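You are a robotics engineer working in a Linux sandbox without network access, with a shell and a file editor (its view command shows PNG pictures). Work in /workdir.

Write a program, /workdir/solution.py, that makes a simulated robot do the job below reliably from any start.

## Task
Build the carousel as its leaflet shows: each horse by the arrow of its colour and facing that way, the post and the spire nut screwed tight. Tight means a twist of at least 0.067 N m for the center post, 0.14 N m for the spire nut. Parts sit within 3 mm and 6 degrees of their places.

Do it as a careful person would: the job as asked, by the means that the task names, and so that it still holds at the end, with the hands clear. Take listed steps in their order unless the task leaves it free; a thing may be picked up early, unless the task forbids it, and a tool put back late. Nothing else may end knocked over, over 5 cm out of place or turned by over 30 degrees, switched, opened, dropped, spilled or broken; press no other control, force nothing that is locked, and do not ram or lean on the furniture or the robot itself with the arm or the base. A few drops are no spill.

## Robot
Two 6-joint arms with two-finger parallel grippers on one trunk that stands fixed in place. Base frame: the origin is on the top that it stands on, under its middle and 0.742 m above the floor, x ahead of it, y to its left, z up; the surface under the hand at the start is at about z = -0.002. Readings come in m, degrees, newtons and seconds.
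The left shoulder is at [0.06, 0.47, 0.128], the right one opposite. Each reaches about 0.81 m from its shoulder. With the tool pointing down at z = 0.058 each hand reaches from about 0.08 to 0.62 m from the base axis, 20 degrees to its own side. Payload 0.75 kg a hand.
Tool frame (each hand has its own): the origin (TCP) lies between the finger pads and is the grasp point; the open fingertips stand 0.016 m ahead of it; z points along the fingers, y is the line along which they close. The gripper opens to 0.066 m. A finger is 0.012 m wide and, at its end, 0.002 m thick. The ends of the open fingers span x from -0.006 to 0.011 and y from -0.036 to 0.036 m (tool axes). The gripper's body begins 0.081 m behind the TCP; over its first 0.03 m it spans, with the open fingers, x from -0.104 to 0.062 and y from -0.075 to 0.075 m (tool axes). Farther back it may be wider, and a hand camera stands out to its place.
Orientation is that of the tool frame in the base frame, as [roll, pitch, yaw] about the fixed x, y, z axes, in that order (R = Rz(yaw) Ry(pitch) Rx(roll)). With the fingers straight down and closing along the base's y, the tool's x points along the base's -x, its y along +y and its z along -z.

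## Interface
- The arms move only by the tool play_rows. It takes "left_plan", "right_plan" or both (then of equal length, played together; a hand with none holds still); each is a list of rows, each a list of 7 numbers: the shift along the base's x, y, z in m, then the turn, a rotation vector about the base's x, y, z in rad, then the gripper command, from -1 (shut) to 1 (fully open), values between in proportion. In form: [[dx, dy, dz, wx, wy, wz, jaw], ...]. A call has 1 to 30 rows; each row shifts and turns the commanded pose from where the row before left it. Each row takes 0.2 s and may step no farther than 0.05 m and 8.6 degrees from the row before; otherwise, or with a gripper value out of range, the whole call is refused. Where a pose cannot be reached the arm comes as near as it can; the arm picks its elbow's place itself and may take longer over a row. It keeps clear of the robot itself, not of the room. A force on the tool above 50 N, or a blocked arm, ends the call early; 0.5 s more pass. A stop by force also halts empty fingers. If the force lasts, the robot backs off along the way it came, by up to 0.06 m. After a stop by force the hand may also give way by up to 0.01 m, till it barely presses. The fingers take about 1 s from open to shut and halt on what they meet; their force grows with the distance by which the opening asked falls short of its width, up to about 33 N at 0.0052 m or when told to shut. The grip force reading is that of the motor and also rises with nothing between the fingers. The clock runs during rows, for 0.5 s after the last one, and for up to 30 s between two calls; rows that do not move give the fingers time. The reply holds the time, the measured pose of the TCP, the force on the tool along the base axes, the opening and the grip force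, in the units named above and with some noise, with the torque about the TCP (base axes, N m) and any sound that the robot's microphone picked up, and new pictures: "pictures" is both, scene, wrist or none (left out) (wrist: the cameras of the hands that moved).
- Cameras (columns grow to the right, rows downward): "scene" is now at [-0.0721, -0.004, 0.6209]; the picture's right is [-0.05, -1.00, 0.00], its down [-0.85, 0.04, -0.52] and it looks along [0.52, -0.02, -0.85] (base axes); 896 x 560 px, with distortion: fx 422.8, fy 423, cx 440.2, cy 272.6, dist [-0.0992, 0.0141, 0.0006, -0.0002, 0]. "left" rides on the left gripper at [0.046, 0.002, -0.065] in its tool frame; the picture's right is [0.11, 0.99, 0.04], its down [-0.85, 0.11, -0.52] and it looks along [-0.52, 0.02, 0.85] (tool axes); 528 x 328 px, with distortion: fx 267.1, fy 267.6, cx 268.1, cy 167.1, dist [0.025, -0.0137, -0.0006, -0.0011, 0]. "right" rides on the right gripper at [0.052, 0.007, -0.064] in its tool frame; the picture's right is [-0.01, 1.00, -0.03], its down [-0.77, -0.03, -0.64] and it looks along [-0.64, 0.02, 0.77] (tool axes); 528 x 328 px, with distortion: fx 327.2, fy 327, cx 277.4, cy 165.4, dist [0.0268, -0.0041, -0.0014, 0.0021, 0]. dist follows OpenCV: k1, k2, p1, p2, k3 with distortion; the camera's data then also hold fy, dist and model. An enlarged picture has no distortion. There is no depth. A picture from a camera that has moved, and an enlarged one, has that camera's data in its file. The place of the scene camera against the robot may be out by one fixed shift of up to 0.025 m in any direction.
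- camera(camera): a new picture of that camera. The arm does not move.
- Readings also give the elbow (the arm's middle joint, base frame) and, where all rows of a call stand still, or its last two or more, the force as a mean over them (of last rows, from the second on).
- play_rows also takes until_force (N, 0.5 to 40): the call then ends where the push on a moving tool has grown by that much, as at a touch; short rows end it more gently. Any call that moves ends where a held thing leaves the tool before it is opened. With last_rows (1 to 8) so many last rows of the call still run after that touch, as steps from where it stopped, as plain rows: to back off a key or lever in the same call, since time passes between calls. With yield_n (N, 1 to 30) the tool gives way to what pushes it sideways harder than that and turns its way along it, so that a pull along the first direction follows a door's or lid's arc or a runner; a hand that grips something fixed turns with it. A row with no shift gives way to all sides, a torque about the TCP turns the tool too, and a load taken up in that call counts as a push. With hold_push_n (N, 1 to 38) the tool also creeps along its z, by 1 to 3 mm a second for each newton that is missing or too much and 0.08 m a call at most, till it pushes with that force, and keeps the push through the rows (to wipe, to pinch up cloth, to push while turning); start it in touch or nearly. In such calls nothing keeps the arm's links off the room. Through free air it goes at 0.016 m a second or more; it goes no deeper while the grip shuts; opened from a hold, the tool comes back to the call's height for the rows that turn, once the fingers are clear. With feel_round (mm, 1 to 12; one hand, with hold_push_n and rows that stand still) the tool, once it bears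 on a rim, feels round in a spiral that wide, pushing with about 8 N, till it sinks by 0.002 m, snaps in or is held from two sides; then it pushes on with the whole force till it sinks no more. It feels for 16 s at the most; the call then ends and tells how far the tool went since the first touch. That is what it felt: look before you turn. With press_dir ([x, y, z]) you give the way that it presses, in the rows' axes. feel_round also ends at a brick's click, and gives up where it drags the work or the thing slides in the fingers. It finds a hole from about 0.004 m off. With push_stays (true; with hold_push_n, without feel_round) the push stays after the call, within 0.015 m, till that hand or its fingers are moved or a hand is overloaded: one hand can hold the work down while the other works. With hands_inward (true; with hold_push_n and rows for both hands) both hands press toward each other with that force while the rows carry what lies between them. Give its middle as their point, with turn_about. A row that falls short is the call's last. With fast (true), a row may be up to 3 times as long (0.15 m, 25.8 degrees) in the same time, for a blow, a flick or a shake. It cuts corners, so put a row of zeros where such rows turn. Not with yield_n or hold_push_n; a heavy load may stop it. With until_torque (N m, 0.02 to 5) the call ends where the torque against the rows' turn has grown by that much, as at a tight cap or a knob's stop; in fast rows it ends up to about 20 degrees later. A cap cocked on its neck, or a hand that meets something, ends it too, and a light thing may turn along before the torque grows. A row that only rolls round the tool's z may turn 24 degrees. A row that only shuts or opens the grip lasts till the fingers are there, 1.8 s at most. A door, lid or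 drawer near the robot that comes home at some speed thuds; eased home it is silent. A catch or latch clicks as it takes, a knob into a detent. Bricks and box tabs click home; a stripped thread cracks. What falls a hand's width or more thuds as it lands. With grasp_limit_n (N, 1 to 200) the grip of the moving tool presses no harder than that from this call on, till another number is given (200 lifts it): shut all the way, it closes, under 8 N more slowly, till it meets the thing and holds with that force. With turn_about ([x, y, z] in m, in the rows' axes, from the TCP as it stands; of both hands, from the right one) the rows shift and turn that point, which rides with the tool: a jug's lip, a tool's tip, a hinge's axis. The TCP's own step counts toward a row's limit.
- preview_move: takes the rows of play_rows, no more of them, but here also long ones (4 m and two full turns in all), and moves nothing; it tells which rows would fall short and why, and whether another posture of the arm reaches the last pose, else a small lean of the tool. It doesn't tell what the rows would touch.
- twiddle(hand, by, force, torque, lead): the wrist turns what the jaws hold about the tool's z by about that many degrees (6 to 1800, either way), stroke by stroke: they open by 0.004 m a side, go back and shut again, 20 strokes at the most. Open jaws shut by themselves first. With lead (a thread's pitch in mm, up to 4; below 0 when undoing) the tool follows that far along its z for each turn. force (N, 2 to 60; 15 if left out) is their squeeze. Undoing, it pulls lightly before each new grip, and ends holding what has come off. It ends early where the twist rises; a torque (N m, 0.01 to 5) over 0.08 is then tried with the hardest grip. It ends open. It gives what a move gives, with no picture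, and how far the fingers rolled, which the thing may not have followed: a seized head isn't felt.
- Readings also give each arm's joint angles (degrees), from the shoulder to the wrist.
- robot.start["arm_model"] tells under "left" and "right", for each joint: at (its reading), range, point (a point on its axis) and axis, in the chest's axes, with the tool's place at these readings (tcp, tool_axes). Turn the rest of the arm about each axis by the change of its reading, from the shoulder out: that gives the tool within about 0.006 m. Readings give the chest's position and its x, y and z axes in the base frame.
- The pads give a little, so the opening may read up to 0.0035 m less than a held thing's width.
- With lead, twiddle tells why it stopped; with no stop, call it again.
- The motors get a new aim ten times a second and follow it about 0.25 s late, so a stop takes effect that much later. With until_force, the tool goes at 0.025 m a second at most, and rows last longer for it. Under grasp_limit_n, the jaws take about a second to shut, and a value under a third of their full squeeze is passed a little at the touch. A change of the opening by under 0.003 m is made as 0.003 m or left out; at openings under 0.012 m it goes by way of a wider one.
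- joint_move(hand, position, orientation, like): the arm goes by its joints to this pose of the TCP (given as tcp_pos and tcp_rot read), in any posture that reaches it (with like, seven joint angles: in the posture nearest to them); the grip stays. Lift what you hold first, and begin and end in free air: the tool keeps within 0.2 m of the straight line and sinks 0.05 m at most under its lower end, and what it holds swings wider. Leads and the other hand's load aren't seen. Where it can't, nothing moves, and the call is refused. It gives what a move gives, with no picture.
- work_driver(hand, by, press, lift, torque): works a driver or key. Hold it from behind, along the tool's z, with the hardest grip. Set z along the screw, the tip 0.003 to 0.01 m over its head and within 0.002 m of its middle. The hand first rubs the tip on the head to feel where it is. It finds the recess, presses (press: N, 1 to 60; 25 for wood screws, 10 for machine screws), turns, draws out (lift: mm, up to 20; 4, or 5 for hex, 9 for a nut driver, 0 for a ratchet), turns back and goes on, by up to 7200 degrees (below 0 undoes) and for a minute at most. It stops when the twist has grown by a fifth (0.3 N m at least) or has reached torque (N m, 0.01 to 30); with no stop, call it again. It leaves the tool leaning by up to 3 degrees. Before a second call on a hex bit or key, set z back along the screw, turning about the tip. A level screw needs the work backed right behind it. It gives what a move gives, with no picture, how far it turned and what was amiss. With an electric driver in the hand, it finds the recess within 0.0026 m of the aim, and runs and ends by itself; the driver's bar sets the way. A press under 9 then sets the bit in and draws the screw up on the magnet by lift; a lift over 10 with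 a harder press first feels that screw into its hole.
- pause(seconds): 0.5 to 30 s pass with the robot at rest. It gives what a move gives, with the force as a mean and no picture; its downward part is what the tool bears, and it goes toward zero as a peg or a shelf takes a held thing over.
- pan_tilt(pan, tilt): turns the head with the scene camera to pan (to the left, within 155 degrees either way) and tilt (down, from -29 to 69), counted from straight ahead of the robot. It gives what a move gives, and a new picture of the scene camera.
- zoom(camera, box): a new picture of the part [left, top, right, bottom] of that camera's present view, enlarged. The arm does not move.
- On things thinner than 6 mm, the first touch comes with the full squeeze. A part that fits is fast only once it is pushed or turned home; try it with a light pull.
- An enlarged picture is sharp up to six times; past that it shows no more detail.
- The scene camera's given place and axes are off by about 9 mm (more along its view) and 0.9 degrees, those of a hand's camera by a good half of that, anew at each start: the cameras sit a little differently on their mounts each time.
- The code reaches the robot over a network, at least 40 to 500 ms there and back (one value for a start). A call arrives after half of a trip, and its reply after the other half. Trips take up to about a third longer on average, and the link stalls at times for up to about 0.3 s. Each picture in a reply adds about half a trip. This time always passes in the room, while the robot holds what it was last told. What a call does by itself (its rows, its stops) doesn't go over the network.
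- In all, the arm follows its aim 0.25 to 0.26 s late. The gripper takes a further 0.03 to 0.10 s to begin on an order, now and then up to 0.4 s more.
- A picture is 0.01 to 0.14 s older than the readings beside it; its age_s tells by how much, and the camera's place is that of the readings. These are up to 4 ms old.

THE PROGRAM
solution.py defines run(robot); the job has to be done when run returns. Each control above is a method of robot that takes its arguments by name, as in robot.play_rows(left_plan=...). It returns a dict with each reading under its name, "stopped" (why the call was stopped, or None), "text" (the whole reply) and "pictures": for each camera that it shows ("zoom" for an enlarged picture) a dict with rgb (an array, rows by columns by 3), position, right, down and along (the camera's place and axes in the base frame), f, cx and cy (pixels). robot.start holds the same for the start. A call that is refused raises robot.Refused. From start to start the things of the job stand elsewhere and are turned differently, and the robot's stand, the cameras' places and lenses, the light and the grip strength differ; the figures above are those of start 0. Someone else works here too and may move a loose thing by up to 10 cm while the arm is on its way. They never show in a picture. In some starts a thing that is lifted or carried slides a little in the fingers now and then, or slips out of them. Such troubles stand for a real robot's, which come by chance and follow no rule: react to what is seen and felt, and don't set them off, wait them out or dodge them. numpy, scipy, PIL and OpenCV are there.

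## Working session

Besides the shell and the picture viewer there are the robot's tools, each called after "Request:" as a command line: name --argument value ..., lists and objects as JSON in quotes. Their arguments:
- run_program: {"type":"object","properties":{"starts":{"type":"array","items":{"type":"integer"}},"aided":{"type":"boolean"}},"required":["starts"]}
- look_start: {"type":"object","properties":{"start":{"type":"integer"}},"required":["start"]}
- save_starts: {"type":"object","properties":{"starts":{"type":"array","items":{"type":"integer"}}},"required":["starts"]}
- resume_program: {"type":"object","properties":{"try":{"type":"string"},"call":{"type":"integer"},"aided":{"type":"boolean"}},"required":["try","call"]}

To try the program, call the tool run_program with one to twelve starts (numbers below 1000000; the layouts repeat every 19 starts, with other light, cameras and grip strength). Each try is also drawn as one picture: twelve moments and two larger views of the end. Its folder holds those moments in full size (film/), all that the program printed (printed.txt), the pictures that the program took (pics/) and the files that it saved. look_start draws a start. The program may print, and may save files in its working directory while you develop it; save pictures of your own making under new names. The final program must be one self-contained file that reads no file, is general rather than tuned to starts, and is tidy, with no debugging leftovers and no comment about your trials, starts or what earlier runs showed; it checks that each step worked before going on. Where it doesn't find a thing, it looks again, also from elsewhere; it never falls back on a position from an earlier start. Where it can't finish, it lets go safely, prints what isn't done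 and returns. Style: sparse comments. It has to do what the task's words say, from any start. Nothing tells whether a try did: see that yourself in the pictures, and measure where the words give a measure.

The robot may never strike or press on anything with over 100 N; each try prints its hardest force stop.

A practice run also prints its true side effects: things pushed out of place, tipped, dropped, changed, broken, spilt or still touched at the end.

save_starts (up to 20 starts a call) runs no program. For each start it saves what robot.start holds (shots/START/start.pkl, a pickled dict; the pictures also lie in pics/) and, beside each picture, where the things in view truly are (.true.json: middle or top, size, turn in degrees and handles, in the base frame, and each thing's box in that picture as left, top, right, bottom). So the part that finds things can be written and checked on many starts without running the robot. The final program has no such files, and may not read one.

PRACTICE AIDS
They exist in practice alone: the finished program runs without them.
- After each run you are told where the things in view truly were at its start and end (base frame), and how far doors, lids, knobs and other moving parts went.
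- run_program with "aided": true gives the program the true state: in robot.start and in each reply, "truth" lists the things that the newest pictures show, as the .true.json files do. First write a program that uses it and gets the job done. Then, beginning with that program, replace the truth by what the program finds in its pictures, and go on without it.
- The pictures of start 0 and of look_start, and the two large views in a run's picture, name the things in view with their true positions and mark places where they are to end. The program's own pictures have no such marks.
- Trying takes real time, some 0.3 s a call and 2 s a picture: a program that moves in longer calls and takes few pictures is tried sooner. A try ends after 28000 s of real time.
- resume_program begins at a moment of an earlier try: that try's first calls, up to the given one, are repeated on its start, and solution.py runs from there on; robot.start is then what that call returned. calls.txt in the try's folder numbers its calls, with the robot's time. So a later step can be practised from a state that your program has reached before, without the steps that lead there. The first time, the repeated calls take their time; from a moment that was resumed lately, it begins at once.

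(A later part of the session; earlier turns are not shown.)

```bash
    fit = seek(part.kind.shape, part.T, views[0], belief, .012, MM, hidden=screen)
    fit = Fit(part.kind.shape, part.T, views, belief, 3 * MM, screen, fit.T)
    trace("  locate", fit, mmdeg(offset(part.T, fit.T)), fit.shifts[1] * 1000)
    if fit.shares[0] < .45 or fit.support < 30:
        raise Mishap(f"the {part.name} isn't where it was")
    part.T = fit.T


def take(bench, arm, part, grasp):
    arm.grip(part.kind.opening)
    bench.travel(arm, arm.path([part.T @ grasp.T @ grasp.back])[0])
    locate(bench, arm, part)
    T, arm.grasp = part.T @ grasp.T, grasp
    arm.glide(T @ pose(p=-.02 * Z))
    arm.settle(T @ pose(p=-.02 * Z), grasp.pinch, 1.5 * MM, 2.5 * MM)
    arm.glide(T, 3 * MM)
    arm.settle(T, grasp.pinch, .8 * MM, 1.2 * MM)
    arm.grip(0)
    trace("  gap %.1f" % (arm.gap * 1000), mmdeg(offset(T, arm.T)))
    if not part.kind.fills(arm.gap):
        arm.grip(part.kind.opening)
        raise Mishap(f"the fingers missed the {part.name}")
    lift, arm.load = part.sunk + .015, part
    part.pass_to(arm, part.sunk)
    arm.glide(shifted(arm.T, lift * Z), 2.5 * MM, free=False)
    part.sunk = 0.


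def release(arm, place):
    part, arm.load = arm.load, None
    part.pass_to(place.holder, place.free)
    arm.grip(part.kind.opening)
    arm.glide(arm.T @ arm.grasp.back, 4 * MM)
    arm.grasp = None


def put(bench, arm, place, turn):
    """Bring a held part to a place. It is dipped in, and lifted and aimed anew while it lands on the rim."""
    part = arm.load
    watch = Watch(bench, place, part)

    def tool(height, aside=0):
        return shifted(place.T @ pose(rz(turn)) @ inv(part.local), height * Z + aside)

    if place.holder:
        watch.post(arm, [tool(0), tool(place.free + .014)])
    bench.travel(arm, arm.path([tool(place.free + .014)])[0], .02)
    if place.holder and bench.parked(arm.other):
        watch.post(arm, [tool(0), tool(place.free + .014)])
    aside, above = watch.gauge(arm.camera, doubt=4 * MM)
    if aside > 3 * MM:
        arm.glide(tool(max(above, place.free + .008)), 3 * MM)
    for attempt in range(12 * bool(place.holder)):
        part.sunk = place.free - place.entry + 6 * MM
        guess = .7 * MM * heading(2.4 * attempt) * (attempt > 3)
        if aside > .5 * MM or attempt % 2 == 0:
            arm.glide(tool(place.entry + 3.5 * MM, guess), 3 * MM, free=above > place.free + 5 * MM)
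            arm.settle(tool(place.entry + 3.5 * MM, guess), part.local[:3, 3], .6 * MM, 2 * MM)
        arm.glide(tool(max(place.entry - 6 * MM, -2.5 * MM), guess), 2 * MM, free=False)
        aside, above = watch.gauge(arm.camera)
        if above < max(place.entry - 2.5 * MM, .7 * place.entry) and aside < min(3 * MM, place.entry):
            break
    else:
        if place.holder:
            raise Mishap(f"the {part.name} doesn't go in")
    for push in (1.5 * MM, 4 * MM, 7 * MM):
        part.sunk = place.free
        arm.glide(tool(-push), 2.5 * MM, free=False)
        if not place.holder or watch.gauge()[1] < (2 * MM if watch.on_rod else MM):
            break
    release(arm, place)
    if place.holder:
        watch.gauge(arm.camera, doubt=MM)


def screw(bench, part, pitch, torque):
    """Turn a part down its thread stroke by stroke, pressing lightly, till it is home and takes the torque."""
    arm, lean, roll, first, last = Planner(bench, part).strokes()
    watch, grasp = Watch(bench, bench.home(part), part), Grasp(part.kind, first, lean, roll)

    def tool(azimuth):
        return pose(p=part.T[:3, 3]) @ Grasp(part.kind, azimuth, lean, roll).T

    def turn(a, b):
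        sunk = (apply(arm.T, grasp.pinch) - apply(tool(a), grasp.pinch)) * Z
        arm.press(grasp.pinch, 1, [shifted(tool(x), sunk) for x in between(a, b, int((a - b) / (6.5 * DEG)) + 1)])
        trace("  turn", (apply(arm.T, grasp.pinch) - apply(tool(0), grasp.pinch)) * 1000, "tq %.2f" % arm.torques[5], "gap %.1f" % (arm.gap * 1000))
        return arm.torques[5] - .7 * Arm.FRICTION[5]

    watch.post(arm, [tool(a) for a in np.linspace(last, first, 4)])
    arm.grip(part.kind.opening)
    bench.travel(arm, arm.path([tool(first) @ grasp.back])[0])
    heights, twists, tight = [watch.gauge(arm.camera)[1]], [], False
    arm.grasp, lap = grasp, int(2 * np.pi / (first - last)) + 1
    arm.glide(tool(first), 4 * MM)
    while not tight:
        arm.settle(tool(first), grasp.pinch, MM, 1.5 * MM)
        arm.grip(0)
        if part.kind.fills(arm.gap):
            stops = np.linspace(first, last, 2 if heights[-1] > .9 * pitch else int((first - last) / (12 * DEG)) + 1)
            for a, b in zip(stops, stops[1:]):
                twists.append(turn(a, b))
                tight = len(stops) > 2 and (twists[-1] > torque + .14 or min([0, 0, *twists][-3:]) > torque + .02)
                if tight:
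                    break
        arm.grip(part.kind.opening)
        if not tight:
            arm.follow(arm.path([tool(x) for x in between(last, first, int((first - last) / (8 * DEG)) + 1)]))
        heights.append(watch.gauge(doubt=MM)[1])
        if len(heights) > 2 * lap and heights[-2 * lap] - heights[-1] < .5 * pitch:
            break
    arm.glide(arm.T @ grasp.back, 4 * MM)
    arm.grasp = None
    trace("screwed", tight, heights[-1] * 1000, np.array(twists[-8:]))
    if heights[-1] > MM or not (tight or np.mean(np.sort(twists)[-5:]) > torque + .02):
        raise Mishap(f"the {part.name} doesn't get tight")


# ---------------------------------------------------------------- the job

STEPS = ["post", *HORSES, *STACK]
THREADS = {"post": (4.4, 1.25 * MM, .067), "nut": (7.1, MM, .14)}  # where it starts, its pitch and the torque


class Job:
    def __init__(self, robot):
        self.bench = Bench(robot)
        self.survey = Survey(self.bench)
        self.troubles = Mishap, robot.Refused
        self.done = []

    def retry(self, step, *args, tries=6):
        for attempt in range(tries):
            try:
                return step(*args)
            except self.troubles as trouble:
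                trace("MISHAP", trouble)
                self.back_off()
                if attempt == tries - 1:
                    raise
                print(f"Trying again: {trouble}.")

    def back_off(self):
        """Draw the hands out of the work, and note a part that has left the fingers."""
        for arm in self.bench.arms:
            arm.grip(arm.opening)
            part = arm.load
            if part and arm.gap < part.kind.width * Shape.mm / 3:
                part.pass_to(None)
                arm.load, part.found = None, False
                arm.grip(part.kind.opening)
            if arm.grasp:
                T = shifted(arm.T, (part.sunk + .012) * Z) if arm.load else arm.T @ arm.grasp.back
                if arm.solve(T, 0) is not None:
                    arm.glide(T, 3 * MM, free=False)
            if arm.load:
                part.sunk = 0.
            else:
                arm.grasp = None

    def prepare(self):
        bench = self.bench
        for arm in bench.arms:
            bench.park(arm)
        self.survey.first()
        calibration = Calibration(bench)
        for arm in bench.arms:
            calibration.run(arm)
            bench.park(arm)
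        self.survey.register()

    def install(self, part):
        bench, base = self.bench, self.bench.things["base"]
        start, *thread = THREADS.get(part.name, [0])
        for _ in range(4):
            self.survey.refresh([base, part], [base, part.carrier, part])
            if not bench.home(part).holds(part, (start + 2.5) * MM):
                goal = bench.home(part, start)
                arm, grasp, turn, place = Planner(bench, part).way(goal)
                if not arm.load:
                    take(bench, arm, part, grasp)
                part.headed = [goal]
                put(bench, arm, place, turn)
            if bench.home(part).holds(part, (start + 2.5) * MM):
                if thread:
                    screw(bench, part, *thread)
                return self.done.append(part.name)
        raise Mishap(f"the {part.name} doesn't sit right")

    def build(self):
        self.retry(self.prepare, tries=3)
        checkpoint(self, "cal")
        self.go_on()

    def go_on(self):
        for name in STEPS[len(self.done):]:
            self.retry(self.install, self.bench.things[name])
            checkpoint(self, name.split()[0])
        for arm in self.bench.arms:
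            self.bench.park(arm)
''')
sub('i','''    def park(self, arm):
        if norm(arm.q - self.rest(arm)) > .1:''','''    def parked(self, arm):
        return norm(arm.q - self.rest(arm)) < .15

    def park(self, arm):
        if not self.parked(arm):''')
sub('e','self.share = self.support / max(sum(len(s.P) for s in self.sights), 1)','self.count = sum(len(s.P) for s in self.sights)\n        self.share = self.support / max(self.count, 1)')
sub('e','''        self.P, self.D, self.rough = P[keep]''','''        keep &= keep.sum() > min(.1 * len(P), 15)
        self.P, self.D, self.rough = P[keep]''')
sub('f','        self.load = None\n','        self.load = self.grasp = None\n')
cut('f','    def bearing','    def sweep','''    def press(self, point, force, poses):
        """Go through some poses while a point of the hand presses straight down, by some newtons more than the force."""
        levers, path = -self.kin.jacobian(self.q, point)[2], [self.q] + self.path(poses)
        aims = self.lead(path)[0]
        for aim, q in zip(aims, map(self.reading, [self.q] + path)):
            aim[1] = q[1] + self.drag(q, np.ones(6))[1] / self.SPRING[1]
            aim += force * levers / self.SPRING
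        self.send(aims + aims[-1:])

''')
sub('f','''        stopped = self.send(aims + 2 * aims[-1:])
        if stopped:
            raise Mishap(f"the {self.side} arm was stopped: {stopped}")
''','''        self.send(aims + 2 * aims[-1:])
        if self.load and self.gap < self.load.kind.width * Shape.mm / 3:
            raise Mishap(f"the {self.load.name} has left the fingers")
''')
sub('f','''self.SPRING, 1e3
        return reply["stopped"]''','''self.SPRING, 1e3
            raise Mishap(f"the {self.side} arm was {reply['stopped']}")''')
sub('f','"""Play one row for each aim. Returns why the robot stopped, if it did."""','"""Play one row for each aim."""')
cut('x','def truth_boxes','import json,glob','''def truth_boxes(b):
    th=b.robot.truth; t=th['carousel base']; Shape.mm=MM*t['size'][0]/.16; b.table=t['foot_top_z'][0]; yaw=t['yaw']*DEG
    c=np.array(t['centre'])-.008*heading(yaw+np.pi/2); c[2]=t['foot_top_z'][1]-.012
    def at(k,T): b.things[k].T=T; b.things[k].found=True
    at('base',pose(rz(yaw+120*DEG),c))
    for n,t in th.items():
        k=n.split()[-1]; R=rz(t['yaw']*DEG); p=np.r_[t['centre'][:2],t['foot_top_z'][0]]
        if k=='horse': n=n.replace(' carousel',''); at(n,pose(R,p)@pose(p=np.array([-1.5,0,10])*Shape.mm)); b.things[n].sunk=.01
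        elif k=='holder': at('rack' if 'horse' in n else k,pose(R,p))
        elif k=='leaflet': at(k,pose(R@rz(np.pi/2),p)@pose(p=-t['size'][1]/2*X))
        elif k=='nut': R=R@ry(99*DEG); at(k,pose(R,np.r_[(p-R[:,2]*18.6*Shape.mm)[:2],b.table+11.7*Shape.mm]))
        elif k!='base': at(k,pose(R,p))
    b.things['post'].sunk=.025; b.outline=np.array([[0,-.6],[.65,-.6],[.65,.6],[0,.6]])

''')
sub('x',"CALLS[0]+=1; rep=getattr(s.r,n)(**k); s.keep(rep);","CALLS[0]+=1; rep=getattr(s.r,n)(**k); s.keep(rep); n=='play_rows' and [trace('REPLY',l) for l in rep['text'].split('\\n') if not l.startswith(('left','right','chest','head','time'))];")
sub('x',"                os.makedirs('fits'","""                FITS[_N[0]]=dict(T=x.T,mm=Shape.mm,shifts=x.shifts,views=[dict({k:v for k,v in s.view.__dict__.items() if k not in('camera','tensors','maps')},rgb=cv2.imencode('.jpg',s.view.rgb[:,:,::-1],[1,93])[1]) for s in x.sights])
                os.makedirs('fits'""")
sub('x',"LOG=[]; _N=[0]","LOG=[]; _N=[0]; FITS={}")
sub('x',"def dump(): ","def dump(): pickle.dump(FITS,open('fits.pkl','wb')); ")
sub('x',"dump((b,Shape.mm,CALLS[0],b.robot.truth)); f.close(); print('CHECKPOINT',name,CALLS[0],flush=True)","dump((b,Shape.mm,CALLS[0],b.bench.robot.truth)); f.close(); print('CHECKPOINT',name,CALLS[0],'cpu %d'%time.process_time(),flush=True)")
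sub('x',"        if isinstance(o,Counted): return 'robot'\n","        if isinstance(o,Counted): return 'robot'\n        if isinstance(o,type) and o.__name__=='Refused': return 'Refused'\n")
sub('x',"robot if k=='robot' else eval(k)","robot if k=='robot' else getattr(robot,'Refused',Mishap) if k=='Refused' else eval(k)")
open('e_lib.py','w').write('')
open('e.py','w').write('''def run(robot):
    j=Job(Counted(robot))
    try: j.build()
    finally: dump(); print(('.'*99+'\\n')*0+'DONE',j.done)
''')
E
cat > t.py <<'E'
from dev import *
import dev
def trace(*a): print(' %s:%.1f%s%s%s'%(a[1].split()[0],a[2],a[3][0],a[4].replace('lean ',''),'*' if a[5] else ''),end='') if a[0]=='plan' else print(' ',a[1:],end='')
dev.trace=trace
for n in map(int,sys.argv[1:]):
    b=Bench(Fake(n)); truth_boxes(b); t0=time.time(); print(n,end=' ')
    for k in STEPS:
        t=b.things[k]; g=b.home(t,THREADS.get(k,[0])[0])
        try:
            for i in range(3*(k=='nut')):
                a,_,turn,p=Planner(b,t).way(g); t.T=p.T
                if p is g: break
                print('(tilt %d)'%(tilt_of(p.T)/DEG),end='')
        except Mishap: print(' '+k+':FAIL',end='')
        t.T=g.T; t.pass_to(g.holder)
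    print(np.array(Planner(b,t).strokes()[1:])[:0],' %ds'%(time.time()-t0),flush=True)
E
export OMP_NUM_THREADS=1; (python3 t.py 0 1 2 3 4 5 6 7 8 9 > /tmp/a &  python3 t.py 10 11 12 13 14 15 16 17 18 > /tmp/b; wait); cat /tmp/a /tmp/b | sed -E 's/np.float64\(([0-9]\.[0-9])[0-9]*\)/\1/; s/np.int64//; s/array//; s/ +/ /g'
```

```text
0 nut:3.2r90 (2.5, (0), ([ 30., 0., 165., 75.]))[] 2s
1 nut:6.1l90 (2.6, (1), ([ 40., 0., 285., 210.]))[] 9s
2 nut:1.7r50 (1.2, (1), ([ 10., 0., 330., 195.]))[] 2s
3 nut:2.6r75 (1.6, (0), ([ 20., 0., 165., 60.]))[] 2s
4 nut:2.2r75 (2.0, (1), ([ 30., 0., 315., 210.]))[] 2s
5 nut:8.1r105 (2.0, (1), ([ 30., 0., 285., 195.]))[] 9s
6 nut:3.7r90 (2.0, (1), ([ 30., 0., 285., 195.]))[] 9s
7 nut:1.5r50 (2.1, (0), ([ 30., 0., 165., 75.]))[] 2s
8 nut:2.3r75 (1.6, (1), ([ 20., 0., 300., 195.]))[] 3s
9 nut:13.8l120*(tilt 99) nut:2.7l62 (1.4, (1), ([ 10., 0., 300., 180.]))[] 9s
10 nut:10.4r120*(tilt 99) nut:1.9r50 (1.9, (1), ([ 20., 0., 300., 195.]))[] 9s
11 nut:2.0r62 (1.5, (1), ([ 20., 0., 315., 195.]))[] 2s
12 nut:1.6r50 (1.1, (1), ([ 10., 0., 330., 180.]))[] 2s
13 nut:1.6r62 (1.1, (1), ([ 0., 180., 150., 0.]))[] 2s
14 nut:2.2l50 (1.1, (1), ([ 10., 0., 330., 180.]))[] 2s
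15 nut:1.5r50 (1.1, (1), ([ 10., 0., 285., 135.]))[] 2s
16 nut:3.8r90 (1.4, (1), ([ 10., 0., 330., 210.]))[] 7s
17 nut:7.6r105 (1.5, (0), ([ 20., 0., 165., 45.]))[] 8s
18 nut:12.3l105*(tilt 99) nut:1.7l50 (1.7, (0), ([ 20., 0., 165., 75.]))[] 9s
```

```bash
cd /workdir && wc -l src/* && cat mk.sh e.py dev.py
```

```text
   186 src/a_geom.py
    98 src/b_view.py
   117 src/c_shape.py
   164 src/e_fit.py
   182 src/f_arm.py
   161 src/g_room.py
   155 src/h_kit.py
   136 src/i_bench.py
   105 src/j_calib.py
   265 src/k_survey.py
   109 src/l_plan.py
   283 src/m_work.py
    83 src/x_dev.py
  2044 total
cat src/[a-w]_*.py src/x_dev.py ${@:-e_lib.py e.py} > solution.py && python3 -c "import ast;ast.parse(open(\"solution.py\").read())"
def run(robot):
    j=Job(Counted(robot))
    try: j.build()
    finally: dump(); print(('.'*99+'\n')*0+'DONE',j.done)
import glob,pickle,json,sys,os,time
open('/tmp/all%d.py'%os.getppid(),'w').write(_src:=''.join(open(_f).read() for _f in sorted(glob.glob('/workdir/src/[a-x]_*.py')))); exec(compile(_src,'/tmp/all%d.py'%os.getppid(),'exec'))
np.set_printoptions(precision=2,suppress=True,linewidth=200)
def load(png):
    d=json.load(open(png[:-4]+'.json')); d['rgb']=cv2.imread(png)[:,:,::-1]; return View(d)
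def save(n,rgb): cv2.imwrite(f'/workdir/v/{n}.png',np.clip(rgb,0,255).astype(np.uint8)[:,:,::-1] if rgb.ndim==3 else rgb)
def rundir(n=None,s="*"):
    return sorted(glob.glob('/workdir/runs/*'))[-1] if n is None else glob.glob(f'/workdir/runs/{int(n):03d}_start{s}')[0]
def ortho(v,o,ex,ey,xr,yr,k=5,grid=10):
    xs=np.arange(xr[0]*k,xr[1]*k)/k; ys=np.arange(yr[1]*k,yr[0]*k,-1)/k
    P=np.array(o)+MM*(xs[None,:,None]*ex+ys[:,None,None]*ey)
    im=v.sample(v.project(P)).astype(np.uint8).copy(); o=im.copy()
    for i,x in enumerate(xs):
        if x%grid==0: cv2.line(o,(i,0),(i,9999),(0,255,255)); cv2.putText(im,'%d'%x,(i+2,10),0,.35,(255,255,0))
    for i,y in enumerate(ys):
        if y%grid==0: cv2.line(o,(0,i),(9999,i),(0,255,255)); cv2.putText(im,'%d'%y,(0,i-2),0,.35,(255,255,0))
    return (im*.75+o*.25).astype(np.uint8)
def grid(ims,cols):
    h=max(i.shape[0] for i in ims); w=max(i.shape[1] for i in ims)
    ims=[np.pad(i,((0,h-i.shape[0]),(0,w-i.shape[1]),(0,0))) for i in ims]
    while len(ims)%cols: ims.append(ims[0]*0)
    return np.vstack([np.hstack(ims[i:i+cols]) for i in range(0,len(ims),cols)])
OFFLINE=True
def log(n=None,s="*"):
    L=pickle.load(open(rundir(n,s)+'/log.pkl','rb'))
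    for e in L:
        v=object.__new__(View); v.__dict__.update(e['view']); e['view']=v
    return L
class Fake:
    Refused=Exception
    def __init__(s,n):
        s.start=pickle.load(open(f'/workdir/shots/{n}/start.pkl','rb')); s.truth={}
        for f in glob.glob(f'/workdir/shots/{n%19+19}/pics/*.true.json')+glob.glob(f'/workdir/shots/{n}/pics/*.true.json'):
            for t in json.load(open(f))['things']: s.truth[t['name']]=t
def view_of(r): return View(list(r['pictures'].values())[0])
def plot(series,w=560,h=330,title=''):
    im=np.full((h,w,3),255,np.uint8); A=np.vstack([np.c_[x,y] for x,y in series]); lo,hi=A.min(0),A.max(0)+1e-9
    for k,(x,y) in enumerate(series):
        p=((np.c_[x,y]-lo)/(hi-lo)*[w-20,-(h-40)]+[10,h-15]).astype(np.int32); c=[(0,0,255),(255,0,0),(0,150,0),(200,0,200),(0,150,150),(150,150,0)][k%6]
        cv2.polylines(im,[p],False,c,1,cv2.LINE_AA)
        for a in p: cv2.circle(im,tuple(map(int,a)),2,c,-1)
    cv2.putText(im,'%s x %.2f..%.2f y %.2f..%.2f'%(title,lo[0],hi[0],lo[1],hi[1]),(5,15),0,.45,(0,0,0))
    return im
def side(e,xr,yr,k,g=10,ex=None,o=None):
    v=e['view']; T=e.get('T',e.get('tool')); o=T[:3,3] if o is None else o; s=e['mm']/MM; z=T[:3,2]*np.sign(T[2,2])
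    ex=unit(np.cross(z,v.eye-o)) if ex is None else ex
    return ortho(v,o,ex*s,z*s,xr,yr,k,g)
def hs(*ims):
    h=max(i.shape[0] for i in ims); return np.hstack([np.pad(i,((0,h-i.shape[0]),(0,4),(0,0))) for i in ims])
def vs(*ims):
    w=max(i.shape[1] for i in ims); return np.vstack([np.pad(i,((0,4),(0,w-i.shape[1]),(0,0))) for i in ims])
def silhouette(v,solids,k=1):
    W,H=v.size; px=np.stack(np.meshgrid(np.arange(0,W,2),np.arange(0,H,2)),-1).astype(float); P=(v.eye+1.2*v.rays(px)).reshape(-1,3); S=Solids(solids)
    m=np.concatenate([S.block(p,v.eye) for p in np.array_split(P,20)]).reshape(px.shape[:2]).astype(np.uint8)
    im=cv2.resize((255*(v.rgb/255.)**.55).astype(np.uint8),None,fx=k,fy=k); m=cv2.resize(m,im.shape[1::-1],interpolation=cv2.INTER_NEAREST)
    cv2.drawContours(im,cv2.findContours(m,cv2.RETR_LIST,cv2.CHAIN_APPROX_NONE)[0],-1,(0,255,0),1); return im
```

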